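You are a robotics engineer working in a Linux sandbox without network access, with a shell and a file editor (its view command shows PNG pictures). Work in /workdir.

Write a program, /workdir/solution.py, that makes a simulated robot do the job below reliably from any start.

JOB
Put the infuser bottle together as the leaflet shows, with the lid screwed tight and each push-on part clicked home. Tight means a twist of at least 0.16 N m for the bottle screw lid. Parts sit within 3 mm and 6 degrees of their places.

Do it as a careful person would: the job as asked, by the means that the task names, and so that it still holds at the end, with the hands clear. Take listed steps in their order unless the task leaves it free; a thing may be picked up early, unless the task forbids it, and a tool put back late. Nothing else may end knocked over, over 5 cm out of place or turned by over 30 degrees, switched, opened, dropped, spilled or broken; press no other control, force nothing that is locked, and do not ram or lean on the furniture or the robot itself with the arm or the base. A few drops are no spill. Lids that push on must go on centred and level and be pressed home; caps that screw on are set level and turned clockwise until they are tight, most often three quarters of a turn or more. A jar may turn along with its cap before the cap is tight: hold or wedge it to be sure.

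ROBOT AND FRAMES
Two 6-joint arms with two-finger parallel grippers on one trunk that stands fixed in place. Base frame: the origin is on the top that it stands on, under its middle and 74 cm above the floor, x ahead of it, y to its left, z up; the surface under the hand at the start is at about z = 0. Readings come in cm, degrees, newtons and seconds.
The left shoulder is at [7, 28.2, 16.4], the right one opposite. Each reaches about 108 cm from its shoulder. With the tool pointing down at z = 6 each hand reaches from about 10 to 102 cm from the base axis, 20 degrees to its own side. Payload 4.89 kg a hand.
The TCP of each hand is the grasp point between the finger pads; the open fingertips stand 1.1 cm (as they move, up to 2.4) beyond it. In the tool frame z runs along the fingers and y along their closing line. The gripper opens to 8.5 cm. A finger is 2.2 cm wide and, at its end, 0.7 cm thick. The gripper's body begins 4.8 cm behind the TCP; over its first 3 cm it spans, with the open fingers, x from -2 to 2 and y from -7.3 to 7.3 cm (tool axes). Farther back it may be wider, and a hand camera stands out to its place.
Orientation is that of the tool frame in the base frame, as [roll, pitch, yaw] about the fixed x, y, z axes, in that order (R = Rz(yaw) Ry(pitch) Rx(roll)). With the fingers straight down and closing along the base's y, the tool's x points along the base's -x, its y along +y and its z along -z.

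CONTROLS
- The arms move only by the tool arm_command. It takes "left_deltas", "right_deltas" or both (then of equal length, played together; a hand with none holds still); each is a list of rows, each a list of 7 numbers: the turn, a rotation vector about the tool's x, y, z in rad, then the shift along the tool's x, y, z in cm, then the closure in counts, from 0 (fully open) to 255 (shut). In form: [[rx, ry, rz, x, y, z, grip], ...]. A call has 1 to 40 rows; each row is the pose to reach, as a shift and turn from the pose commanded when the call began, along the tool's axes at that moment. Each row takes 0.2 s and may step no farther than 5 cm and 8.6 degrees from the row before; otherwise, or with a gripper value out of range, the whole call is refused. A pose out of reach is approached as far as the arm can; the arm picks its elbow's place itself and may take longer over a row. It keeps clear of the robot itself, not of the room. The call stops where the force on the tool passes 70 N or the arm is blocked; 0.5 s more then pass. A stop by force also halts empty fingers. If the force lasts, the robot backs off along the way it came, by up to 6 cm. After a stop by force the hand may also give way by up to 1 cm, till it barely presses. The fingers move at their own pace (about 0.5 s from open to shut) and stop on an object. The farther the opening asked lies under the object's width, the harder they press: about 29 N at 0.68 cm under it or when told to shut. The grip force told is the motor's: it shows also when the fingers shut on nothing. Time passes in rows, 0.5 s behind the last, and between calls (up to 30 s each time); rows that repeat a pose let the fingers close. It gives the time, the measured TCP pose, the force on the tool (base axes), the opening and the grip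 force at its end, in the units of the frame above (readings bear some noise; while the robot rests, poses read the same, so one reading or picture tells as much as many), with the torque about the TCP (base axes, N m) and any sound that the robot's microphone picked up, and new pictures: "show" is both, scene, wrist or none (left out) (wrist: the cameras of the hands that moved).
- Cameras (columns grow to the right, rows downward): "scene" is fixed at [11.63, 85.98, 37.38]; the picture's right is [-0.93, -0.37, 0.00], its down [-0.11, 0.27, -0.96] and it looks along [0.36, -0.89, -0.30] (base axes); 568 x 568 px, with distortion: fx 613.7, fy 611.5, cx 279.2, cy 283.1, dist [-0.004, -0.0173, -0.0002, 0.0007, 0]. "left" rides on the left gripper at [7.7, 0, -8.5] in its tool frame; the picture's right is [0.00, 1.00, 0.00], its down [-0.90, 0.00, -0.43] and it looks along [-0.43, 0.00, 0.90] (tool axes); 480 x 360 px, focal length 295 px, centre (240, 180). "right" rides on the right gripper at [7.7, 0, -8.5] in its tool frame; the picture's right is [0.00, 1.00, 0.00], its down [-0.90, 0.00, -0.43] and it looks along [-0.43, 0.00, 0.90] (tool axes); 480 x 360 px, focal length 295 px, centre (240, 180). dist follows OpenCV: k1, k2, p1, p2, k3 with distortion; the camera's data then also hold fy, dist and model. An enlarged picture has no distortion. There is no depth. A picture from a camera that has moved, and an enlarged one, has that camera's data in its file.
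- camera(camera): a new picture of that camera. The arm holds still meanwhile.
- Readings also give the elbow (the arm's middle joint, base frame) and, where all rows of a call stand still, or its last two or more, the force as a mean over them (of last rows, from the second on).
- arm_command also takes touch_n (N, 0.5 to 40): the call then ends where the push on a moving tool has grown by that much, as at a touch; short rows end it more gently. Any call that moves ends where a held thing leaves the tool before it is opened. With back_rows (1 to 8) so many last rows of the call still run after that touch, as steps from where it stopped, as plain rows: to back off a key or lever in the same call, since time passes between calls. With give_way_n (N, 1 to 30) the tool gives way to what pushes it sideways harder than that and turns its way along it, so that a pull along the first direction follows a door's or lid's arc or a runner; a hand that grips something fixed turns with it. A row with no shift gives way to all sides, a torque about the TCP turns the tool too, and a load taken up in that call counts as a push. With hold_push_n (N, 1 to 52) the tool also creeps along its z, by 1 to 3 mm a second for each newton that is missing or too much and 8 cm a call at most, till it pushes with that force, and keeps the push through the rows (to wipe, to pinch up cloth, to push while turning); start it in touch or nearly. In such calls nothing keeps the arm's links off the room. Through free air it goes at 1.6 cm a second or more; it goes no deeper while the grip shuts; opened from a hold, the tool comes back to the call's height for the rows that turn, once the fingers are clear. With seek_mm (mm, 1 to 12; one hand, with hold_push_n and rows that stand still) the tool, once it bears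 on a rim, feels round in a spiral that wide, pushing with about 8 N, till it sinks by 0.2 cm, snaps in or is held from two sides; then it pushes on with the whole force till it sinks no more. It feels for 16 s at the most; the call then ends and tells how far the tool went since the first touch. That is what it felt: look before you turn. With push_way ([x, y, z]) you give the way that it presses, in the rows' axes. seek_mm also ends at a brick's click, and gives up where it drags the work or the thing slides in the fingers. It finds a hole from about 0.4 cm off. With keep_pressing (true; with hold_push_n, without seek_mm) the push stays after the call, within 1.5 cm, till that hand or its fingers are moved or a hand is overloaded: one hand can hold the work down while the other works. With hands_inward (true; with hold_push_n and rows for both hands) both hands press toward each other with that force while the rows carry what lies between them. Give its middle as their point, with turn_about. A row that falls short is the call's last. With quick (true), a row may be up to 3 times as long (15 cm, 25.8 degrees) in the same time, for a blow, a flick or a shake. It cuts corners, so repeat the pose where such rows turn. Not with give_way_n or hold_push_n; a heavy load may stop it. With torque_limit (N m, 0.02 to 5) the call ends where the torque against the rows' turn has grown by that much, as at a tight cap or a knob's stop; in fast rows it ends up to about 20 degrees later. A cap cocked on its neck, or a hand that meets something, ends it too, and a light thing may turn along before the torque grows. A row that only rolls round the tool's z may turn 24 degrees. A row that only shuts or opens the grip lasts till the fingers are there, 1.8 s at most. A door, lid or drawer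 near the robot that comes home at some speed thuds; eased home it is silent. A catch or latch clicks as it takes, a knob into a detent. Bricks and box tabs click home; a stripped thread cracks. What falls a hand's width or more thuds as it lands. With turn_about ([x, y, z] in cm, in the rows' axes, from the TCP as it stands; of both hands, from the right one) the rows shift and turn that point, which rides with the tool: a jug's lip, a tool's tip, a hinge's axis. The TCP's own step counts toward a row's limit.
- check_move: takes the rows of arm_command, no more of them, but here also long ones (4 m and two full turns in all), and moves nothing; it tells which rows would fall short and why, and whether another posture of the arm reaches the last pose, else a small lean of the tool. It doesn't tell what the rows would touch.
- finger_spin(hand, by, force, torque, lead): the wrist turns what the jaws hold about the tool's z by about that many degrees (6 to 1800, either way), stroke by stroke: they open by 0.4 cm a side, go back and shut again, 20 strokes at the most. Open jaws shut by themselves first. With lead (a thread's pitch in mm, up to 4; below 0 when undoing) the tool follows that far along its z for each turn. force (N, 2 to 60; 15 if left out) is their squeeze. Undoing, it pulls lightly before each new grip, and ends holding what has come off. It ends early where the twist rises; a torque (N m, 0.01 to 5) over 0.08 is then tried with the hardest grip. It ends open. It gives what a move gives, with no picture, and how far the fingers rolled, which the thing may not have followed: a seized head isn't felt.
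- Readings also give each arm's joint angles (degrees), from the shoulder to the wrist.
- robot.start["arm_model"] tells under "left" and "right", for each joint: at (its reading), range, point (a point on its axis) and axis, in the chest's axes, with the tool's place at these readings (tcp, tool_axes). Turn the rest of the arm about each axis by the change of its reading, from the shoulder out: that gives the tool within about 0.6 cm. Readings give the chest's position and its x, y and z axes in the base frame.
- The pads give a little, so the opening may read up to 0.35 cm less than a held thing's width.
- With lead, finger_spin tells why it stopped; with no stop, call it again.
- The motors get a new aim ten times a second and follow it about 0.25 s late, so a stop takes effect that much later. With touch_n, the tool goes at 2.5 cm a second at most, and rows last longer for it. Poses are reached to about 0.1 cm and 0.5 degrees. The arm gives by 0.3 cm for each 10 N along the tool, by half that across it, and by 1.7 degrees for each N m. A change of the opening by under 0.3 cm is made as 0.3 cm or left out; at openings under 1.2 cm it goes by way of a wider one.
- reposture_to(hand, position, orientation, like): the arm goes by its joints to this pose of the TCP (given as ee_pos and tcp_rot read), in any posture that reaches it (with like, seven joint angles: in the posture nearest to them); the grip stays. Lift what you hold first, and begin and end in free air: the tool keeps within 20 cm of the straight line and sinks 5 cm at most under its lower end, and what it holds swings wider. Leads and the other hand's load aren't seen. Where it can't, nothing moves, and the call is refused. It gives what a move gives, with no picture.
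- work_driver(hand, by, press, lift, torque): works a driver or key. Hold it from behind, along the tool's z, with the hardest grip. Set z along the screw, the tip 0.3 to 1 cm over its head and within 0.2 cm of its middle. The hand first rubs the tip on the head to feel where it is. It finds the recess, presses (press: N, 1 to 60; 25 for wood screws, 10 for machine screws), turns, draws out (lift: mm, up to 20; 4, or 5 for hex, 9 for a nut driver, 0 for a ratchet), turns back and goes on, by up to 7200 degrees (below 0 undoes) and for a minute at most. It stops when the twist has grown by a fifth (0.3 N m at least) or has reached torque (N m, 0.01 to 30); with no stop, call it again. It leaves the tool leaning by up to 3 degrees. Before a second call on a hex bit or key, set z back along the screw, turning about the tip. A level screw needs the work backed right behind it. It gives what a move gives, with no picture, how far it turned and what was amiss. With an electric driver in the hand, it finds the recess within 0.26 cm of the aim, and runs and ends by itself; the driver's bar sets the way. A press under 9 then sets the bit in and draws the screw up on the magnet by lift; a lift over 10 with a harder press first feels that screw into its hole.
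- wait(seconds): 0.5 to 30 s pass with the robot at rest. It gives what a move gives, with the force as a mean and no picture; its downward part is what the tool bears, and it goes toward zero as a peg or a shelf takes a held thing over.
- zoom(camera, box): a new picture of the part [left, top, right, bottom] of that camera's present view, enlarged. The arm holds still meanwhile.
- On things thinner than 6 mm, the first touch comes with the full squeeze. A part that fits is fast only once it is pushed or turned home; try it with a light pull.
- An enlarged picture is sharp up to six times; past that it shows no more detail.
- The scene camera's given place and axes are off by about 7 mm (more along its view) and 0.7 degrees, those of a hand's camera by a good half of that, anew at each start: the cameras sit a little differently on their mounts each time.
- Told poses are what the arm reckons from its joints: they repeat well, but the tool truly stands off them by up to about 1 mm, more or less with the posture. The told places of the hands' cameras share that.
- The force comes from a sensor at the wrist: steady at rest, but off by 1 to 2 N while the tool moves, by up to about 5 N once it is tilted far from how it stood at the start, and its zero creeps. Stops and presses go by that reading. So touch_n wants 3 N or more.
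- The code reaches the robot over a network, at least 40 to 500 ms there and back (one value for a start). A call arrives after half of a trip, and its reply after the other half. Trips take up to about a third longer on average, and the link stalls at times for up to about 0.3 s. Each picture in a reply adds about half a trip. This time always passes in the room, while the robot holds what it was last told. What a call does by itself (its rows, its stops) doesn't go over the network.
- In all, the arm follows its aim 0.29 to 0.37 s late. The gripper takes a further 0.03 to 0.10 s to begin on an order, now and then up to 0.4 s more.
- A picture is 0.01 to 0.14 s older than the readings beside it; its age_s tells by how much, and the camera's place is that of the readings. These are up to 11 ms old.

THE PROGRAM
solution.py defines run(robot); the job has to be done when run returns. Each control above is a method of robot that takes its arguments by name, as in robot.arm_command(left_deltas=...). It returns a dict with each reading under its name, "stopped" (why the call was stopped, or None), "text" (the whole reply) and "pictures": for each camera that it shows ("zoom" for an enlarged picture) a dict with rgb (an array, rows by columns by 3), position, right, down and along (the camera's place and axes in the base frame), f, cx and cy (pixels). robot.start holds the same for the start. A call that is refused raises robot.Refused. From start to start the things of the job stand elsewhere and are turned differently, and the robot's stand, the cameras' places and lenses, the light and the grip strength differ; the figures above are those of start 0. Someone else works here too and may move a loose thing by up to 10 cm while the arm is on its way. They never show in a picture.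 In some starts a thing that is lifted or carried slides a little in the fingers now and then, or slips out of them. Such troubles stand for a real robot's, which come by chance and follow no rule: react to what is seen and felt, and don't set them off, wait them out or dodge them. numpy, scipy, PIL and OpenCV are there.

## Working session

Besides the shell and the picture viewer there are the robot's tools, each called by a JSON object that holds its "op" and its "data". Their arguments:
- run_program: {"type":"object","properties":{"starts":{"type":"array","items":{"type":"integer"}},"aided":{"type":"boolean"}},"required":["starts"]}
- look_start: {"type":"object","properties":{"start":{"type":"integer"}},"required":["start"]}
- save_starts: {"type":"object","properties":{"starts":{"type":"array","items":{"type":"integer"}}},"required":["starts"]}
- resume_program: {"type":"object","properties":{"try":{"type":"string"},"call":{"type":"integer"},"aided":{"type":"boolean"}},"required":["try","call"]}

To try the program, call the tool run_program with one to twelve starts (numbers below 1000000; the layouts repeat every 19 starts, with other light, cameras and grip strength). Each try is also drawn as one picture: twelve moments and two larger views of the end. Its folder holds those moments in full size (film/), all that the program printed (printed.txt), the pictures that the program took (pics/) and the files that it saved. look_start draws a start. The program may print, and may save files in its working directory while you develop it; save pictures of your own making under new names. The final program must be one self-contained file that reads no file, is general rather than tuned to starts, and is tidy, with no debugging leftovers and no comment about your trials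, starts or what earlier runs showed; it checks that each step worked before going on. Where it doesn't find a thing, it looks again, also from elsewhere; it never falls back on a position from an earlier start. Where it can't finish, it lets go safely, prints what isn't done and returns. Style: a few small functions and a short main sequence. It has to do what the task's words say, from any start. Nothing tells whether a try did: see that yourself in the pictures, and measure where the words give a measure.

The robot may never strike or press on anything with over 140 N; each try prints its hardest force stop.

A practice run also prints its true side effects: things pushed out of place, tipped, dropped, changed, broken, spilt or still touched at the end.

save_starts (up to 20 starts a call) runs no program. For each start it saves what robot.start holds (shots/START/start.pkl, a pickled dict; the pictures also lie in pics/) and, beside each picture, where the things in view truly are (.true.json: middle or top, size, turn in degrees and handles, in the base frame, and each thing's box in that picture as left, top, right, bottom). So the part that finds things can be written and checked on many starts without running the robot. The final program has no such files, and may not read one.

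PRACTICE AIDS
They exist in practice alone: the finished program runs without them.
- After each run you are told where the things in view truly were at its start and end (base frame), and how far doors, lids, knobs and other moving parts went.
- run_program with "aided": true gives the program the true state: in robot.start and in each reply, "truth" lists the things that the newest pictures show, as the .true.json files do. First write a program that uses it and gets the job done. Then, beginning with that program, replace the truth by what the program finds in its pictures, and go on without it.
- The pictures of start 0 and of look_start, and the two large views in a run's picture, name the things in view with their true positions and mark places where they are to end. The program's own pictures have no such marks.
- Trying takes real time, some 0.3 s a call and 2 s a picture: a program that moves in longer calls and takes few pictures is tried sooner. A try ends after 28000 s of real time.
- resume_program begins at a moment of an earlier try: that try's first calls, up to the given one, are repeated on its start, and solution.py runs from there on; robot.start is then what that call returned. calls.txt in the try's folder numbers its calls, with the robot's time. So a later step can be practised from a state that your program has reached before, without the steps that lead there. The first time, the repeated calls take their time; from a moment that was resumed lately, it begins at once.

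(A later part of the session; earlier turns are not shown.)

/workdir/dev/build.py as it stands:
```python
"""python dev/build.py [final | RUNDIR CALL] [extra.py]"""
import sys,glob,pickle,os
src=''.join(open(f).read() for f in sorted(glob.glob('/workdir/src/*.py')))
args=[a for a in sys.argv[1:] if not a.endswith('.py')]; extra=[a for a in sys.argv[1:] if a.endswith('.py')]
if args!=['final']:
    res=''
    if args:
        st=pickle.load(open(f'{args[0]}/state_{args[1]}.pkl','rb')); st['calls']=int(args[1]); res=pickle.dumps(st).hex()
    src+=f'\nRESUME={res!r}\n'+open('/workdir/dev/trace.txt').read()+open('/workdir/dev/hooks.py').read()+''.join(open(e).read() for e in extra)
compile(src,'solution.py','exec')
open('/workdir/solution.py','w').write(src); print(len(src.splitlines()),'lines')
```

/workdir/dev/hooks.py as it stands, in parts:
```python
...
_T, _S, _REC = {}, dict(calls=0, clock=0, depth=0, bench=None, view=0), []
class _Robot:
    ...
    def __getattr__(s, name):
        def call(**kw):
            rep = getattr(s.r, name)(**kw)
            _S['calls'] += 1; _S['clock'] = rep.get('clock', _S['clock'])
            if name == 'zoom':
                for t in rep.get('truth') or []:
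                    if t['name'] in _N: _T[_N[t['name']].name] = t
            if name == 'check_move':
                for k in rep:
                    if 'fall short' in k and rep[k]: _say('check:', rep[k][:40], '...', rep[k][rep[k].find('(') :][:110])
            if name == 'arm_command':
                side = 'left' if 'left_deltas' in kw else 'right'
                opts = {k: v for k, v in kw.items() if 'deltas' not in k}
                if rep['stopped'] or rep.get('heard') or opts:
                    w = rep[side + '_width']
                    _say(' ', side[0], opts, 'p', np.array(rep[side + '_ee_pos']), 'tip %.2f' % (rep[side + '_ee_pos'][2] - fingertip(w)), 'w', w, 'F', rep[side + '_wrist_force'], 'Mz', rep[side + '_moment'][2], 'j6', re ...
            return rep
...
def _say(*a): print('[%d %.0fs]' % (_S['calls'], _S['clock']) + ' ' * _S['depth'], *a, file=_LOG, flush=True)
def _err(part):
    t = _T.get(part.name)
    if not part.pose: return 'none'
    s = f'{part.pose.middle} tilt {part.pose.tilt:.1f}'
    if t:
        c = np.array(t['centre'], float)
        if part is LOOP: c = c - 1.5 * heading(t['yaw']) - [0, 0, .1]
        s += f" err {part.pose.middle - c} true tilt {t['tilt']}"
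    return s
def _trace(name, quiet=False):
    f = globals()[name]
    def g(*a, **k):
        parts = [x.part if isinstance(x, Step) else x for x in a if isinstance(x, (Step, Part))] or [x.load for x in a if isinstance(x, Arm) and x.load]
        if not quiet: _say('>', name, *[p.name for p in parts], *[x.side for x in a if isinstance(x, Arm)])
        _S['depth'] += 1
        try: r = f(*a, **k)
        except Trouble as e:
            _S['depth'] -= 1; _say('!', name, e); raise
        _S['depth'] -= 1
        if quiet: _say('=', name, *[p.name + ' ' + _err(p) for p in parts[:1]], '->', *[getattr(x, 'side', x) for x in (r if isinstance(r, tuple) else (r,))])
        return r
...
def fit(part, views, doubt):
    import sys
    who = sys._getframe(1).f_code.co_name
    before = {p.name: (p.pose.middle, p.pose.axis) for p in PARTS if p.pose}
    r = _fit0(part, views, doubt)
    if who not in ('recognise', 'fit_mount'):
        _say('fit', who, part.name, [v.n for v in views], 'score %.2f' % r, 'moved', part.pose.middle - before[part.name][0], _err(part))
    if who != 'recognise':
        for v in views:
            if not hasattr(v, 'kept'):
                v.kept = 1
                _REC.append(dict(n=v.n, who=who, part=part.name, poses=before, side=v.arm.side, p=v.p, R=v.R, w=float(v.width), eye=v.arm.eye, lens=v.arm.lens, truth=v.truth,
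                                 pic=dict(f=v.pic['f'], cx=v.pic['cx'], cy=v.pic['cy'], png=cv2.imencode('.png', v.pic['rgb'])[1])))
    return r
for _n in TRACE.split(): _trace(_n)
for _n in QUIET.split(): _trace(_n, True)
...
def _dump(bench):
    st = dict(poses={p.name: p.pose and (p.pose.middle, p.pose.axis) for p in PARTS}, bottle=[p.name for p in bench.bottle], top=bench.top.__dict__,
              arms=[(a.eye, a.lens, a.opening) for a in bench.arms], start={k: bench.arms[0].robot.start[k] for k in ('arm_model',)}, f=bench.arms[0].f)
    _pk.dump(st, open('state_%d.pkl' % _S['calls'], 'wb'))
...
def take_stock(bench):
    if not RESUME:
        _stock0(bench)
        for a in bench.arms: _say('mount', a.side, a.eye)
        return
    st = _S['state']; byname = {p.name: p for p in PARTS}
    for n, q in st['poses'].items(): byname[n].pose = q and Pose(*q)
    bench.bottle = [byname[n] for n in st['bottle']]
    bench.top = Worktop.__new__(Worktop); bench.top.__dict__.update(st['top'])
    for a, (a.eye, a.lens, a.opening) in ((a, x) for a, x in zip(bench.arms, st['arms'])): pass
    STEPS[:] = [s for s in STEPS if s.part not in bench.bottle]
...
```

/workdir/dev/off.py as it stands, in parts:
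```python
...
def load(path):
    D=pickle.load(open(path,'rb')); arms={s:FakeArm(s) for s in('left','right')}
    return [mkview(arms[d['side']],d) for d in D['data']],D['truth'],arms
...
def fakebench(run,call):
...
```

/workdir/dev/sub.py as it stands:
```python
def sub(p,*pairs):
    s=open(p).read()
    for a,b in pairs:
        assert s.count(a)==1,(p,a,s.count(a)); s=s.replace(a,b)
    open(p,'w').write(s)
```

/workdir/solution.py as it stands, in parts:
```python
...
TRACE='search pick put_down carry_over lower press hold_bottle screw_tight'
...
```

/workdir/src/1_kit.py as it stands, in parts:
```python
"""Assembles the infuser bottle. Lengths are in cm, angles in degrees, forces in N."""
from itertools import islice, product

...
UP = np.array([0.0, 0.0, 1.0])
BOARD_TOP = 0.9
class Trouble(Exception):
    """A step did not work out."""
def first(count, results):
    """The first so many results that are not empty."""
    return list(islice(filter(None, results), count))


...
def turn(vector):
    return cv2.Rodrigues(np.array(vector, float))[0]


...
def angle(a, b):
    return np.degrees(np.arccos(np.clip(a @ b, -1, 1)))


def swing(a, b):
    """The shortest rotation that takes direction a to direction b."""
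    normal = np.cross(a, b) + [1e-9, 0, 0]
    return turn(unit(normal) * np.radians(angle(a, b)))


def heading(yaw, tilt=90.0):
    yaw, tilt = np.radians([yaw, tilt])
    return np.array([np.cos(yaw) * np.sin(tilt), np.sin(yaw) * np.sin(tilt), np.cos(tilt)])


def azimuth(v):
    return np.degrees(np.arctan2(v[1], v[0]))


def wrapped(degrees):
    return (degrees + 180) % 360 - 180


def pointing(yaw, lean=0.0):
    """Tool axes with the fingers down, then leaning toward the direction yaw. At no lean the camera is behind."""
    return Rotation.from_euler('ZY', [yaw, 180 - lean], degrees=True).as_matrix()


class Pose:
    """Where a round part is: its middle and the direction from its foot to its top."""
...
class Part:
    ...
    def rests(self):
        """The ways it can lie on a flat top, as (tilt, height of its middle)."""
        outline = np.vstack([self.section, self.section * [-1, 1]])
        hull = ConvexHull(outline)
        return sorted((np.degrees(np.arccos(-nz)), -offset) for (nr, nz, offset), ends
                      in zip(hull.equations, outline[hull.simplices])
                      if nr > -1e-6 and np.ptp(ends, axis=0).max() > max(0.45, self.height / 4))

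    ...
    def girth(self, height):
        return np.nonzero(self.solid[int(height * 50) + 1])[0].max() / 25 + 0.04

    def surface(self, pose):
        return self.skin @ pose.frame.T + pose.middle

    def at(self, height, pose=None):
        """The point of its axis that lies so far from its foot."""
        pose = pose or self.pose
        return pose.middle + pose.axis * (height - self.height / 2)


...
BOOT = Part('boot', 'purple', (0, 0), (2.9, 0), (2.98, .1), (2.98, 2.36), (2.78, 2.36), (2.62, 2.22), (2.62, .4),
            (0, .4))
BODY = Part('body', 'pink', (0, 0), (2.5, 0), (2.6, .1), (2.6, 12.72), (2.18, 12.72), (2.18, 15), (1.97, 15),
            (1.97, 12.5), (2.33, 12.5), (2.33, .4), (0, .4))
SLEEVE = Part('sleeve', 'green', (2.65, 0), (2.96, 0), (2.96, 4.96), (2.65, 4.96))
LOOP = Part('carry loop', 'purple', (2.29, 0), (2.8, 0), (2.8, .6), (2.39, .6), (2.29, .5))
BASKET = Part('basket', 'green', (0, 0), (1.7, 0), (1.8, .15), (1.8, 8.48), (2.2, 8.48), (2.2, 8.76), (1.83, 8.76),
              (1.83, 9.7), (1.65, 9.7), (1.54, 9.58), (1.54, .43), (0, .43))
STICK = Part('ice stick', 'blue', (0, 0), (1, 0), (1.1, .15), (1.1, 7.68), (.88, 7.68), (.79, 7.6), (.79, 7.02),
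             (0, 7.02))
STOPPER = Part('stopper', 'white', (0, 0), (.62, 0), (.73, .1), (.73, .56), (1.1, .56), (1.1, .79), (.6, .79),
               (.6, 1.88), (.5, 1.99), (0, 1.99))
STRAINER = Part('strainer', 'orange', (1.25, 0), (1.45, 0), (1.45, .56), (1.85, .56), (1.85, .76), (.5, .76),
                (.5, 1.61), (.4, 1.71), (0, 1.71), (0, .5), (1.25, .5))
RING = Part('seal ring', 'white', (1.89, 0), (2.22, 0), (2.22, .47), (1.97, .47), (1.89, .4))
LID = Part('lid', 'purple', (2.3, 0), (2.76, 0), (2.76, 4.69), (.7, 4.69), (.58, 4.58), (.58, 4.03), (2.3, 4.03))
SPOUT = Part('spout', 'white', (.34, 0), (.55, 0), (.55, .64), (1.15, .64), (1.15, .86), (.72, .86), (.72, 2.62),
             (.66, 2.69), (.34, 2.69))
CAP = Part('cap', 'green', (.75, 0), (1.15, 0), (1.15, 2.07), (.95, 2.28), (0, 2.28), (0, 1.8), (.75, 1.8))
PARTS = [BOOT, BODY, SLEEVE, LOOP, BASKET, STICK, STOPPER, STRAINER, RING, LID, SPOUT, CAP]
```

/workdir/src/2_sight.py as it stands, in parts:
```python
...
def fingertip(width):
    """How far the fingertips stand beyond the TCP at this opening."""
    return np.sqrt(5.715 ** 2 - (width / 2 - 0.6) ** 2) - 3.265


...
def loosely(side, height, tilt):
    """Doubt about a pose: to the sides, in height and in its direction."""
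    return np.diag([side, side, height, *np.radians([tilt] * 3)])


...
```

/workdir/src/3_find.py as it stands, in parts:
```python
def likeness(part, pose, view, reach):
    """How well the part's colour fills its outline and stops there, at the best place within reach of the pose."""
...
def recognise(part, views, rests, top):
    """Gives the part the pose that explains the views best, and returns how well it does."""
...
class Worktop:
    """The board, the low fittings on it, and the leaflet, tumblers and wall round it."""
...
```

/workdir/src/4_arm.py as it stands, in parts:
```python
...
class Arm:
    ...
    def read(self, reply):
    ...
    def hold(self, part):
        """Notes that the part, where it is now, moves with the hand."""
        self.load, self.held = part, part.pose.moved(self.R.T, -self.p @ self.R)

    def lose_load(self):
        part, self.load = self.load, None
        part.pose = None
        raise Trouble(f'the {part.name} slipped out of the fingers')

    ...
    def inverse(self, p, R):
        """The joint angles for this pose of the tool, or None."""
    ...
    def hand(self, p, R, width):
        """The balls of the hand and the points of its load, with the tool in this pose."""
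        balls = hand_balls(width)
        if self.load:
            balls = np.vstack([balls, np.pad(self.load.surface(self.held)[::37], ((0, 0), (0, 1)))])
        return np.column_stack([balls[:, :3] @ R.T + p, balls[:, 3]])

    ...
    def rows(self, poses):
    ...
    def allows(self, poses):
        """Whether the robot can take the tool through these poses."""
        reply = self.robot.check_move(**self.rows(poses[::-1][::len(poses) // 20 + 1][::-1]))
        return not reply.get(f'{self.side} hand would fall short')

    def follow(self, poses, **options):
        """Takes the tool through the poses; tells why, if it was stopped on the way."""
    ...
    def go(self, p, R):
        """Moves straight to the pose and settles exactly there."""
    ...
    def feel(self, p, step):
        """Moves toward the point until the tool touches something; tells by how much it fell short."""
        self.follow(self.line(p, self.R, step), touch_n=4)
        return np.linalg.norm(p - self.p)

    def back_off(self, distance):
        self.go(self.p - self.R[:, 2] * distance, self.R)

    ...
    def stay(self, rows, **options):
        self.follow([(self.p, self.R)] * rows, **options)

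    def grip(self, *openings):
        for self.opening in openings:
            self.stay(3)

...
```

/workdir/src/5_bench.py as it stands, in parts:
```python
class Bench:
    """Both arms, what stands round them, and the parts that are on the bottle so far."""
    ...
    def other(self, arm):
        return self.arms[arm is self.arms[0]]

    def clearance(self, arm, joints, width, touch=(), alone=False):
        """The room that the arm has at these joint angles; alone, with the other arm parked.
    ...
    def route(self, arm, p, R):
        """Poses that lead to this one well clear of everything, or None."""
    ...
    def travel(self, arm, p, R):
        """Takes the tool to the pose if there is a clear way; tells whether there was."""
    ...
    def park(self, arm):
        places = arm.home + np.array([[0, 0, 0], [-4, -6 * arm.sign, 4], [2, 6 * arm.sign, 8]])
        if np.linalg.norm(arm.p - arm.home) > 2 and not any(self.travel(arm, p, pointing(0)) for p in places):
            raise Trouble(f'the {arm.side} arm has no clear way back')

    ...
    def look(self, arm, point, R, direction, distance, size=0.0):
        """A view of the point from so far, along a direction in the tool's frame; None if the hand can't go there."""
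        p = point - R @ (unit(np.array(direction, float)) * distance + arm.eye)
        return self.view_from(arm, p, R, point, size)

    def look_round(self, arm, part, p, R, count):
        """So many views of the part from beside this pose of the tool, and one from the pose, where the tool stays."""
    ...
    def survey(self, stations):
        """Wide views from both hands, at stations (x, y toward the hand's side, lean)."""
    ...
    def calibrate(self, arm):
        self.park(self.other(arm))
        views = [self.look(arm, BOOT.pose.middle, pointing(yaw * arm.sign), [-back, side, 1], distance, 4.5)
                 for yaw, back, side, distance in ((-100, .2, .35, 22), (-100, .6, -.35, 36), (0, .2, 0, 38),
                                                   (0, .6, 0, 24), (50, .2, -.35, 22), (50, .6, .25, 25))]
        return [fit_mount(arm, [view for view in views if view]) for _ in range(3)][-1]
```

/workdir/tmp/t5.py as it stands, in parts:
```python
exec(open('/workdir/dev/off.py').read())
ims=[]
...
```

```bash
cd /workdir && python - <<'E'
import sys; sys.path.insert(0,'dev')
from sub import sub
sub('src/1_kit.py',("> max(0.45, self.height / 4))","> max(0.45, self.radius / 4, self.height / 5))"),
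("from itertools import","from collections import Counter\nfrom itertools import"))
E
cat > src/6_steps.py <<'E'


# ---------------------------------------------------------------- finding

NEAR_STATIONS = ((39, 33, 0), (39, 11, 0), (31, 11, -20), (33, 33, -20))
FAR_STATIONS = ((42, 52, 0), (32, 52, -15), (48, 22, 0), (30, 0, -30), (30, 22, -30))


def identify(bench, part, views, margin=0.7):
    """Finds the part in the views, taking it to stand unless it lies by that margin; tells whether they show it."""
    rests = [rest for rest in part.rests() if rest[0] < 179 or part not in (SLEEVE, LOOP, RING)]
    standing, pose = recognise(part, views, rests[:1], bench.top), part.pose
    lying = recognise(part, views, rests[1:], bench.top)
    if standing > margin * lying:
        part.pose = pose
    if max(standing, lying) < 0.12:
        part.pose = None
    elif part is LOOP:
        part.yaw = handle_direction(views)
    return part.pose is not None


def look_again(bench, part, close):
    """Looks from two sides at where the part was, closely or widely; tells whether the part is there."""
    last = part.pose
    arm = bench.arms[int(last.middle[1] < 0)]
    distance, size = (17 + 1.5 * part.size, 1.2 * part.size + 1.5) if close else (42, 0)
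    bench.park(bench.other(arm))
    arm.opening = 8.5
    views = first(2, (bench.look(arm, last.middle, pointing(azimuth(last.axis) + yaw), [-0.4, 0, 1], distance, size)
                      for yaw in (90, 270, 45, 225, 135, 315, 0, 180)))
    found = identify(bench, part, views, 0.85 if close else 0.7)
    part.pose = part.pose or last
    return found


def search(bench, part):
    """Looks for a part that is not where it was expected: round about there, and then everywhere."""
    print(f'looking for the {part.name}')
    if not (part.pose and look_again(bench, part, close=False)):
        if not any(identify(bench, part, bench.survey(stations)) for stations in (NEAR_STATIONS, FAR_STATIONS)):
            raise Trouble(f'the {part.name} is not to be seen')
    look_again(bench, part, close=True)


def take_stock(bench):
    """Finds the board and the parts, and how the cameras sit on the hands."""
    views = bench.survey(NEAR_STATIONS)
    bench.top = Worktop(views)
    for part in (BOOT, BODY):
        if not identify(bench, part, views):
            search(bench, part)
    for arm in bench.arms[::-1]:
        if not bench.calibrate(arm):
            search(bench, BOOT)
            if not bench.calibrate(arm):
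                raise Trouble(f'the views of the {arm.side} camera do not agree')
    for part in PARTS[1:]:
        identify(bench, part, views)


# ---------------------------------------------------------------- handling

class Step:
    """How a part is held and where it goes. Heights count from the part's foot, seat and rim from the boot's.

    guide: the part on the bottle that it is centred on; tips, width, aside: the usual grip, from above;
    flanks: heights for a grip that leans; rim: the height that the fingertips can't pass when it is to drop in;
    enter, squeeze, release: the fingers' openings; press: their opening for pressing on its top.
    """

    def __init__(self, part, guide, seat, tips, width, flanks=None, aside=0.0, rim=None, clicks=False,
                 enter=None, squeeze=None, release=None, press=0.0):
        self.part, self.guide, self.seat, self.tips, self.width = part, guide, seat, tips, width
        self.flanks, self.aside, self.rim, self.clicks = flanks or [part.height / 2], aside, rim, clicks
        self.enter, self.squeeze = enter or width + 1.2, squeeze or [max(width - 1, 0)]
        self.release, self.press = release or [width + 0.8], press
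        self.lean = 30 if part is LOOP else 8


STEPS = [
    Step(BODY, BOOT, seat=0.4, tips=13.4, width=4.45, flanks=[10.5, 11.3, 9, 7.5, 14.2, 5.5], clicks=True, press=3.4),
    Step(SLEEVE, BODY, seat=2.4, tips=3.7, width=0.57, aside=2.72, rim=15.4, press=5.35),
    Step(LOOP, BODY, seat=13.1, tips=0.08, width=5.6, flanks=[0.45], press=4.7),
    Step(BASKET, LOOP, seat=6.9, tips=8.85, width=3.63, flanks=[5.3, 4, 2.5], press=2.8),
    Step(STICK, BASKET, seat=7.3, tips=7.15, width=2.2, flanks=[5, 6.5, 3.5], rim=16.7,
         squeeze=[2.5, 1.75], release=[2.1, 2.4]),
    Step(STOPPER, STICK, seat=14.46, tips=1.4, width=1.17, flanks=[0.68], rim=16.6, clicks=True,
         squeeze=[1.5, 0.85], release=[1.7]),
    Step(STRAINER, BASKET, seat=16.1, tips=1.05, width=0.99, flanks=[0.66], clicks=True),
    Step(RING, STRAINER, seat=15.7, tips=0.15, width=1.95, rim=16.9, enter=1.25, squeeze=[1.95], release=[1.3],
         press=3.85),
    Step(LID, STRAINER, seat=13.9, tips=2.3, width=5.55, press=3.0),
    Step(SPOUT, LID, seat=18.0, tips=1.4, width=1.41, flanks=[2.3], clicks=True),
    Step(CAP, SPOUT, seat=18.86, tips=1.3, width=2.3, clicks=True),
]


class Grasp:
    """A way to take a part where it is: with this arm, the hand's yaw against the part, its lean, and a height."""

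    def __init__(self, step, arm, yaw, lean, height):
        part, pose = step.part, step.part.pose
        self.arm, self.style, self.usual = arm, (yaw, lean, height), pose.tilt < 25 and abs(lean) < step.lean
        R = pointing(yaw + (azimuth(-pose.axis) if 25 <= pose.tilt < 165 else part.yaw), lean)
        if pose.tilt < 25 and abs(lean) < 5:
            R = pose.frame @ R
            self.width, self.enter, self.squeeze = step.width, step.enter, step.squeeze
            tips = part.at(step.tips) + R[:, 1] * step.aside
        else:
            self.width = part.girth(height)
            self.enter, self.squeeze = self.width + 1.1, [self.width - (0.5 if part.size < 2 else 1)]
            room = part.at(height)[2] - part.surface(pose)[:, 2].min() - 0.1
            sine, cosine = abs(R[2, 0]) + 1e-6, -R[2, 2]
            depth = min(0.15 * self.width + 0.08, room / (sine + cosine))
            raised = max(0, 1.1 - (room - depth * cosine) / sine)
            tips = part.at(height) + R[:, 2] * depth + R[:, 0] * np.sign(R[2, 0]) * raised
        self.p, self.R = tips - R[:, 2] * fingertip(self.width), R
        self.above = self.p + R[:, 2] * min(((part.surface(pose) - self.p) @ R[:, 2]).min() - 5, -3)


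def grasp_styles(step):
    """Lists of (yaw, lean, height, drawback) for the part as it lies, from the best kind to the last resort."""
    part, tilt, heights = step.part, step.part.pose.tilt, step.flanks
    if tilt >= 165:
        return [[(yaw, lean, heights[0], 0) for yaw, lean in product(range(0, 360, 30), (-55, -45, -30))]]
    if tilt >= 25:
        return [[(yaw, lean * side, height, abs(tilt - lean - 45) / 10 + 0.4 * abs(height - heights[0]))
                 for (yaw, side), lean, height in product(((0, 1), (180, -1)), leans, heights)]
                for leans in ((62, 54, 45, 35, 25, 12, 0), (-15, -30, -45))]
    yaws = [yaw for yaw in range(0, 360, 15) if part is not LOOP or abs(wrapped(2 * yaw)) <= 90]
    return [[(yaw, lean, heights[0], 0) for yaw, lean in product(yaws, {slant, -slant})]
            for slant in (0, 4, 15, 25, 35, 45)]


def plan_grasp(bench, step):
    """The way to take the part that leaves most room."""
    part, refused = step.part, Counter()
    for styles in grasp_styles(step):
        options = []
        for (*style, drawback), arm in product(styles, bench.arms):
            grasp = Grasp(step, arm, *style)
            stops = [arm.inverse(p, grasp.R) for p in np.linspace(grasp.p, grasp.above, 3)]
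            room = min(bench.clearance(arm, joints, grasp.enter, [part], alone=True) for joints in stops)
            if room > 0.05:
                strain = np.abs(stops[0] - [25, 15, 115, 130, 90, 0]).max() / 60
                options.append((drawback + strain - 4 * min(room, 1.5) + 0.3 * bench.random.random(), grasp))
        for _, grasp in sorted(options, key=lambda option: option[0]):
            arm, kind = grasp.arm, (grasp.arm, grasp.style[1])
            if refused[kind] < 6:
                bench.park(bench.other(arm))
                arm.opening = grasp.enter
                poses = bench.route(arm, grasp.above, grasp.R)
                if poses and arm.allows(poses + [(grasp.p + grasp.R[:, 2] * 0.3, grasp.R)]):
                    return grasp
                refused[kind] += 1
    raise Trouble(f'no hand can get at the {part.name}')


def approach(bench, step):
    """Brings a hand over the part, sees exactly where the part is, and returns the way to take it."""
    part = step.part
    if not part.pose:
        search(bench, part)
    elif part.pose.tilt >= 25:
        look_again(bench, part, close=True)
    for _ in range(4):
        grasp, expected = plan_grasp(bench, step), part.pose
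        views = bench.look_round(grasp.arm, part, grasp.above, grasp.R, 1)
        fit(part, views, loosely(0.4, 0.3, 6))
        if fit(part, views[-1:], loosely(0.03, 0.03, 0.3)) < 0.2:
            part.pose = expected
            search(bench, part)
        elif np.linalg.norm(part.pose.middle - expected.middle) < 1.2 and angle(part.pose.axis, expected.axis) < 12:
            fit(part, views, loosely(0.1, 0.1, 2))
            if part.pose.tilt < 4:
                part.pose = Pose(part.pose.middle)
                fit(part, views, loosely(0.1, 0.1, 0))
            return Grasp(step, grasp.arm, *grasp.style)
    raise Trouble(f'the {part.name} is not where it seemed to be')


def pick(part, grasp):
    """Closes the hand on the part and lifts it."""
    arm = grasp.arm
    arm.go(grasp.above + grasp.R[:, 2] * 2, grasp.R)
    if arm.feel(grasp.p, 0.4) < 0.25:
        arm.go(grasp.p, grasp.R)
        arm.grip(*grasp.squeeze)
        if abs(arm.width - grasp.width) < 0.3:
            arm.hold(part)
            arm.lift(4)
            return
        arm.grip(grasp.enter)
    arm.go(grasp.above, grasp.R)
    raise Trouble(f'the fingers missed the {part.name}')


def check_load(arm):
    """Sees how the part sits in the fingers, where it may have slid, and returns the view."""
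    part, pose, (x, y, z) = arm.load, arm.load.pose, arm.R.T
    view = arm.view(pose.middle, 6 if part is LOOP else part.size + 1)
    pivot = np.cross(y, pose.middle - arm.p - z * (fingertip(arm.width) - 0.4))
    doubt = np.array([[*0.06 * x, 0, 0, 0], [*0.15 * z, 0, 0, 0], [*0.03 * pivot, *0.03 * y]])
    results = []
    for scale in (1, 4):
        part.pose = pose
        results.append((fit(part, [view], [*doubt * scale, [*0.05 * y, 0, 0, 0]]) / scale ** 0.1, part.pose))
    score, seen = max(results, key=lambda result: result[0])
    if score < 0.15 and part is RING:
        arm.lose_load()
    slid = score > 0.15 and (np.linalg.norm(seen.middle - pose.middle) > 0.2 or angle(seen.axis, pose.axis) > 2.5)
    part.pose = seen if slid else pose
    arm.hold(part)
    return view


def placing(arm, pose, yaw=0.0):
    """The tool's pose that puts the held part in that pose, turned by yaw from how the hand stands."""
    R = turn(UP * np.radians(yaw)) @ swing(arm.load.pose.axis, pose.axis) @ arm.R
    return pose.middle - R @ arm.held.middle, R


def free_spots(bench, part):
    """Places on the board with room round them, the nearer ones first."""
    x, y = np.meshgrid(np.arange(-11, 9, 2), np.arange(-33, 34, 3))
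    spots = np.column_stack([x.ravel(), y.ravel(), 0 * x.ravel()]) + [*bench.top.centre, BOARD_TOP]
    gaps = [other.distance(spots) - 3 - 5 * (other is BOOT) for other in PARTS if other.pose and other is not part]
    room = np.min(gaps + [cdist(spots, bench.top.fittings).min(axis=1), spots[:, 0] - 24], axis=0) - part.radius
    return spots[np.argsort(np.linalg.norm(spots - part.pose.middle, axis=1) / 10 - np.minimum(room, 4))][:12]


def put_down(bench, arm):
    """Sets the held part on a free spot of the board, as nearly upright as the grip allows."""
    part = arm.load
    tipping = np.degrees(np.arctan2(part.section[:2, 0].max(), part.height / 2))
    lying = [tilt for tilt, _ in part.rests() if tilt > 25]
    for tilt, side in product([0, 0.3 * tipping, 0.6 * tipping, *lying], (90, -90)):
        axis = heading(azimuth(arm.R[:, 1]) + side, tilt)
        z, radius = arm.hand(*placing(arm, Pose([0, 0, 0], axis)), arm.width)[:, 2:].T
        rise = 0.1 - (z - radius)[radius < 1].min()
        if (z - radius)[radius >= 1].min() + rise < 0.9:
            continue
        for spot in free_spots(bench, part):
            goals = [placing(arm, Pose(spot + UP * rise, axis), yaw) for yaw in range(0, 360, 20)]
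            rooms = [min(bench.clearance(arm, arm.inverse(p + shift, R), arm.width + 1.4)
                         for shift in (UP, -5 * R[:, 2])) for p, R in goals]
            p, R = goals[np.argmax(rooms)]
            if max(rooms) > 1 and bench.travel(arm, p + UP * 1.5, R):
                return set_down(arm, Pose(spot + UP * rise, part.pose.axis), upright=tilt < tipping)
    raise Trouble(f'there is no room to put the {part.name} down')


def set_down(arm, pose, upright):
    part = arm.load
    check_load(arm)
    p, R = placing(arm, pose)
    arm.go(p + UP * 0.8, R)
    arm.feel(p - UP * 0.6, 0.1)
    let_go(arm, *([1.3] if part is RING and arm.width < 3 else arm.width + np.array([-0.1, 0.3, 1.4])))
    arm.back_off(min(part.height, 4) + 2)
    if upright:
        part.pose = Pose([*part.pose.middle[:2], BOARD_TOP + part.height / 2])
    if part is LOOP:
        part.yaw = handle_direction([arm.view(part.pose.middle, 6.5)])


def let_go(arm, *openings):
    arm.load = None
    arm.grip(*openings)


# ---------------------------------------------------------------- assembling

HANDLE_YAW = -90


def seat_of(step):
    """The pose that the part has on the bottle."""
    return Pose([*step.guide.pose.middle[:2], BOARD_TOP + step.seat + step.part.height / 2])


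def bottle_top(bench):
    return max(part.at(part.height)[2] for part in bench.bottle)


def locate_bottle(bench, guide, views):
    """Moves the bottle to where the views show one of its parts; tells whether they do."""
    before, results = guide.pose, []
    for doubt in (0.12, 0.4):
        guide.pose = before
        score = fit(guide, views, loosely(doubt, 0.05, 0)) and fit(guide, views, loosely(0.06, 0.05, 0))
        results.append((score / doubt ** 0.2, score, guide.pose.middle - before.middle))
    guide.pose, (_, score, shift) = before, max(results, key=lambda result: result[0])
    for part in bench.bottle if score > 0.2 else []:
        part.pose = Pose(part.pose.middle + shift * [1, 1, 0])
    return score > 0.2


def carry_over(bench, arm, step):
    """Brings the held part over the bottle, upright and centred."""
    part, seat, options = step.part, seat_of(step), []
    lift = UP * (bottle_top(bench) + 2.2 - part.at(0, seat)[2])
    for yaw in [HANDLE_YAW - part.yaw] if part is LOOP else range(-180, 180, 15):
        p, R = placing(arm, seat, yaw)
        joints = arm.inverse(p + lift, R)
        if bench.clearance(arm, joints, arm.width) > 0.5:
            options.append((abs(joints[5] - (-150 if part is LID else arm.joints[5])), p + lift, R))
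    if not options:
        raise Trouble(f'there is no room over the bottle for the {part.name}')
    _, p, R = min(options, key=lambda option: option[0])
    if not locate_bottle(bench, step.guide, bench.look_round(arm, step.guide, p, R, 2)):
        raise Trouble('the bottle is not where it was')
    view = check_load(arm)
    if angle(-arm.R[:, 2], part.pose.axis) > step.lean:
        raise Trouble(f'the {part.name} has turned in the fingers')
    amiss = wrapped(HANDLE_YAW - handle_direction([view])) if part is LOOP else 0
    p, R = placing(arm, seat_of(step), amiss if abs(amiss) < 20 else 0)
    arm.go(p + lift - UP * 1.2, R)


def lower(arm, step):
    """Feels the held part down into its place, trying a little aside if it catches on an edge."""
    start, R = arm.p, arm.R
    end = placing(arm, seat_of(step))[0] + UP * (0.8 if step.part is LID else 0)
    if step.rim:
        end[2] = BOARD_TOP + step.rim + fingertip(arm.width)
    for distance, yaw in [(0, 0), *product([0.08], range(0, 360, 90)), *product([0.16], range(30, 390, 60))]:
        target = end + distance * heading(yaw)
        arm.go(np.array([*target[:2], arm.p[2]]), R)
        arm.feel(target - UP * (0 if step.part is STICK else 0.15), 0.15)
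        if arm.p[2] < end[2] + 0.32:
            return
        arm.lift(0.9)
    arm.go(start + UP, R)
    raise Trouble(f'the {step.part.name} does not go in')


def push(arm, forces):
    """Presses harder and harder until something clicks."""
    clicks = arm.clicks
    for force in forces:
        arm.stay(8, hold_push_n=force, push_way=(-arm.R[2]).tolist())
        if arm.clicks > clicks:
            return


def press(arm, step):
    """Presses on the part's top with the fingertips."""
    top = step.part.at(step.part.height, seat_of(step)) + UP * fingertip(step.press)
    R = swing(arm.R[:, 2], -UP) @ arm.R
    arm.go(np.array([*arm.p[:2], max(top[2] + 1.5, arm.p[2] + 0.5)]), arm.R)
    arm.grip(step.press)
    arm.go(top + UP * 1.2, R)
    arm.feel(top - UP * 0.3, 0.1)
    push(arm, (14, 22, 30, 36))


def hold_bottle(bench, arm):
    """Grips the bottle from the side, between the sleeve and the loop."""
    p = BODY.at(9.1)
    for yaw in (135, 125, 145, 155, 115):
        R, arm.opening = pointing(180 - yaw * arm.sign, -84), 8.5
        if bench.clearance(arm, arm.inverse(p, R), 8.5, bench.bottle) > 1 and bench.travel(arm, p - R[:, 2] * 8, R):
            arm.steadying = True
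            if arm.feel(p, 0.4) < 0.3:
                arm.grip(6.5, 5.8, 5.3, 4.0)
                if abs(arm.width - 5.15) < 0.3:
                    return
            release_bottle(arm)
    raise Trouble('the bottle could not be held')


def release_bottle(arm):
    arm.grip(5.0, 5.6, 8.5)
    arm.back_off(8)
    arm.steadying = False


def twist(arm, degrees, step, **options):
    """Turns the hand clockwise about the lid's axis."""
    axis = LID.pose.middle
    turns = [turn(-UP * a) for a in np.radians(np.linspace(0, degrees, int(abs(degrees) / step) + 2)[1:])]
    return arm.follow([(axis + T @ (arm.p - axis), T @ arm.R) for T in turns], **options)


def screw_tight(arm, step):
    """Turns the lid, a wrist's sweep at a time, until it takes 0.3 N m."""
    for _ in range(6):
        arm.stay(4, hold_push_n=6)
        slack = arm.moment[2]
        while arm.joints[5] < 160:
            if twist(arm, min(120, 168 - arm.joints[5]), 8, hold_push_n=6, torque_limit=0.15):
                while arm.joints[5] < 168 and arm.moment[2] - slack < 0.3:
                    twist(arm, 4, 2, hold_push_n=6)
            if arm.moment[2] - slack >= 0.3:
                return
        let_go(arm, 6.6)
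        twist(arm, -165 - arm.joints[5], 8)
        arm.grip(*step.squeeze)
        arm.hold(LID)
    raise Trouble('the lid does not get tight')


def is_seated(bench, arm, step):
    """Looks whether the part sits in its place."""
    part = step.part
    part.pose = seat = seat_of(step)
    above = np.array([*arm.p[:2], max(bottle_top(bench), part.at(part.height)[2]) + 5])
    arm.go(above, arm.R)
    arm.opening = 8.5
    views = bench.look_round(arm, part, above, swing(arm.R[:, 2], -UP) @ arm.R, 1)
    score = fit(part, views, loosely(0.2, 0.2, 3))
    miss = part.pose.middle - seat.middle
    if part is LOOP:
        part.yaw = handle_direction([arm.view(seat.middle, 6.5)])
    return score > 0.15 and abs(miss[2]) < 0.25 and np.linalg.norm(miss) < 0.7 and part.pose.tilt < 5


def mount(bench, step):
    """Puts the part on the bottle, or else somewhere better to take it from; tells whether it is on."""
    part, grasp = step.part, approach(bench, step)
    arm, holder = grasp.arm, bench.other(grasp.arm)
    pick(part, grasp)
    if not grasp.usual:
        put_down(bench, arm)
        return False
    if part is LID:
        bench.park(arm)
        hold_bottle(bench, holder)
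    carry_over(bench, arm, step)
    clicks = arm.clicks
    lower(arm, step)
    if part is LID:
        screw_tight(arm, step)
    elif step.clicks and not step.rim and arm.clicks == clicks:
        push(arm, (14, 22))
    let_go(arm, *step.release)
    if step.clicks and arm.clicks == clicks:
        press(arm, step)
    if not is_seated(bench, arm, step) or step.clicks and arm.clicks == clicks:
        raise Trouble(f'the {part.name} does not sit right')
    if holder.steadying:
        release_bottle(holder)
    part.pose = Pose([*part.pose.middle[:2], seat_of(step).middle[2]])
    bench.bottle.append(part)
    return True


def free_hands(bench):
    for arm in bench.arms:
        if arm.steadying:
            release_bottle(arm)
    for arm in bench.arms:
        if arm.load:
            put_down(bench, arm)


def complete(bench, step):
    """Keeps at a step, with a fresh look at the loose parts after each mishap."""
    for _ in range(6):
        try:
            if mount(bench, step):
                return
        except Trouble as trouble:
            print(trouble)
            free_hands(bench)
            views = bench.survey(NEAR_STATIONS)
            for part in PARTS[len(bench.bottle):]:
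                identify(bench, part, views)
    raise Trouble(f'the {step.part.name} could not be fitted')


def run(robot):
    bench = Bench(robot)
    take_stock(bench)
    for step in STEPS:
        complete(bench, step)
    for arm in bench.arms:
        bench.park(arm)
E
python - <<'E'
import sys; sys.path.insert(0,'/workdir/dev')
from sub import sub
sub('/workdir/dev/hooks.py',
("""                if rep['stopped'] or rep.get('heard') or opts:
""","""                rows = kw[side + '_deltas']; still = len(rows) == 3 and np.abs(np.array(rows)[:, :6]).max() < 1e-6
                if still: opts['grip'] = round(8.5 * (1 - rows[0][6] / 255), 2); opts['gf'] = rep[side + '_grip_force']
                opts.pop('push_way', 0)
                if rep['stopped'] or rep.get('heard') or opts:
"""),
("""        s += f" err {part.pose.middle - c} true tilt {t['tilt']}"
""","""        s += f" err {part.pose.middle - c} true tilt {t['tilt']}"
        if part is LOOP: s += f" yaw {part.yaw} true {t['yaw']}"
        elif part.pose.tilt > 20: s += f" az {azimuth(part.pose.axis):.0f} true yaw {t['yaw']}"
"""),
("""    if who not in ('recognise', 'fit_mount'):""","""    if who == 'recognise' and sys._getframe(3).f_code.co_name in ('look_again',) and r > 0.15:
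        _say('cand', part.name, 'score %.2f' % r, 'lik %.2f' % np.mean([likeness(part, part.pose, v, .3)[0] for v in views]), _err(part))
    if who not in ('recognise', 'fit_mount'):"""),
("    if who != 'recognise':\n","    if True:\n"),
("bottle=[p.name for p in bench.bottle],","bottle=[p.name for p in bench.bottle], yaw=LOOP.yaw,"),
("    bench.bottle = [byname","    LOOP.yaw = st.get('yaw', -90)\n    bench.bottle = [byname"),
("for _n in TRACE.split()","""_hd0 = handle_direction
def handle_direction(views):
    r = _hd0(views); _say('handle', r, 'true', _T.get('carry loop', {}).get('yaw')); return r
for _n in TRACE.split()"""))
s=open('/workdir/dev/hooks.py').read().replace("sys._getframe(3).f_code.co_name in ('look_again',)","any(sys._getframe(k).f_code.co_name == 'look_again' for k in (3, 4))")
open('/workdir/dev/hooks.py','w').write(s)
open('/workdir/dev/trace.txt','w').write("TRACE='search approach pick put_down carry_over lower press hold_bottle screw_tight'\nQUIET='identify plan_grasp is_seated mount check_load'\n")
sub('/workdir/dev/hooks.py',("*[getattr(x, 'side', x) for x in (r if isinstance(r, tuple) else (r,))])","(r.arm.side, r.style) if isinstance(r, Grasp) else '' if isinstance(r, View) else r)"))
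E
cat > tmp/a.py <<'E'
exec(open('dev/off.py').read())
print(np.abs(pointing(180-135,-84)-Rotation.from_euler('ZYZ',[-135,180-84,180],degrees=True).as_matrix()).max())
b=fakebench('027_start8',440)
import time
for pos,part in (((14.3,-23.5,1.35),SPOUT),((16.1,-36.3,1.35),SPOUT),((15.7,-31.5,1.35),SPOUT),((10.7,-1.2,1.35),SPOUT),((19,-23,2),RING),((19,33.7,2),LOOP),((19,28.7,2),LOOP),((24.3,41.7,5.75),BASKET)):
    old=part.pose; part.pose=Pose(pos); LOOP.yaw=-90; t=time.time()
    g=plan_grasp(b,[s for s in STEPS if s.part is part][0]); print(part.name,pos,g.arm.side,g.style,g.usual,g.arm.inverse(g.p,g.R),'%.1fs'%(time.time()-t)); part.pose=old
E
python tmp/a.py
```

```text
1.1102230246251565e-16
spout (14.3, -23.5, 1.35) right (45, -15, 2.3) False [ 30.64 -22.66 152.99 115.76  93.67 -13.87] 2.7s
spout (16.1, -36.3, 1.35) right (30, -25, 2.3) False [ -6.38 -33.17 157.8  104.06 104.48 -33.71] 5.3s
spout (15.7, -31.5, 1.35) right (30, -25, 2.3) False [  7.58 -25.73 154.51 105.46  99.26 -20.49] 2.8s
spout (10.7, -1.2, 1.35) right (75, 0, 2.3) True [ 64.39   5.93 135.47 141.39  90.   -10.59] 0.3s
seal ring (19, -23, 2) right (60, -4, np.float64(0.235)) True [ 23.4  -26.23 156.79 127.34  92.38 -36.51] 0.9s
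carry loop (19, 33.7, 2) right (315, 15, 0.45) True [  68.4    52.58   55.93   94.69   84.09 -157.29] 1.1s
carry loop (19, 28.7, 2) left (30, -15, 0.45) True [ 15.67 -27.98 156.95 118.13 100.4  -43.35] 0.9s
basket (24.3, 41.7, 5.75) left (0, 0, 5.3) True [-46.14 -59.6  152.03  92.44  90.   -46.15] 0.3s
```

```bash
cd /workdir && python dev/build.py
```

```text
1344 lines
```

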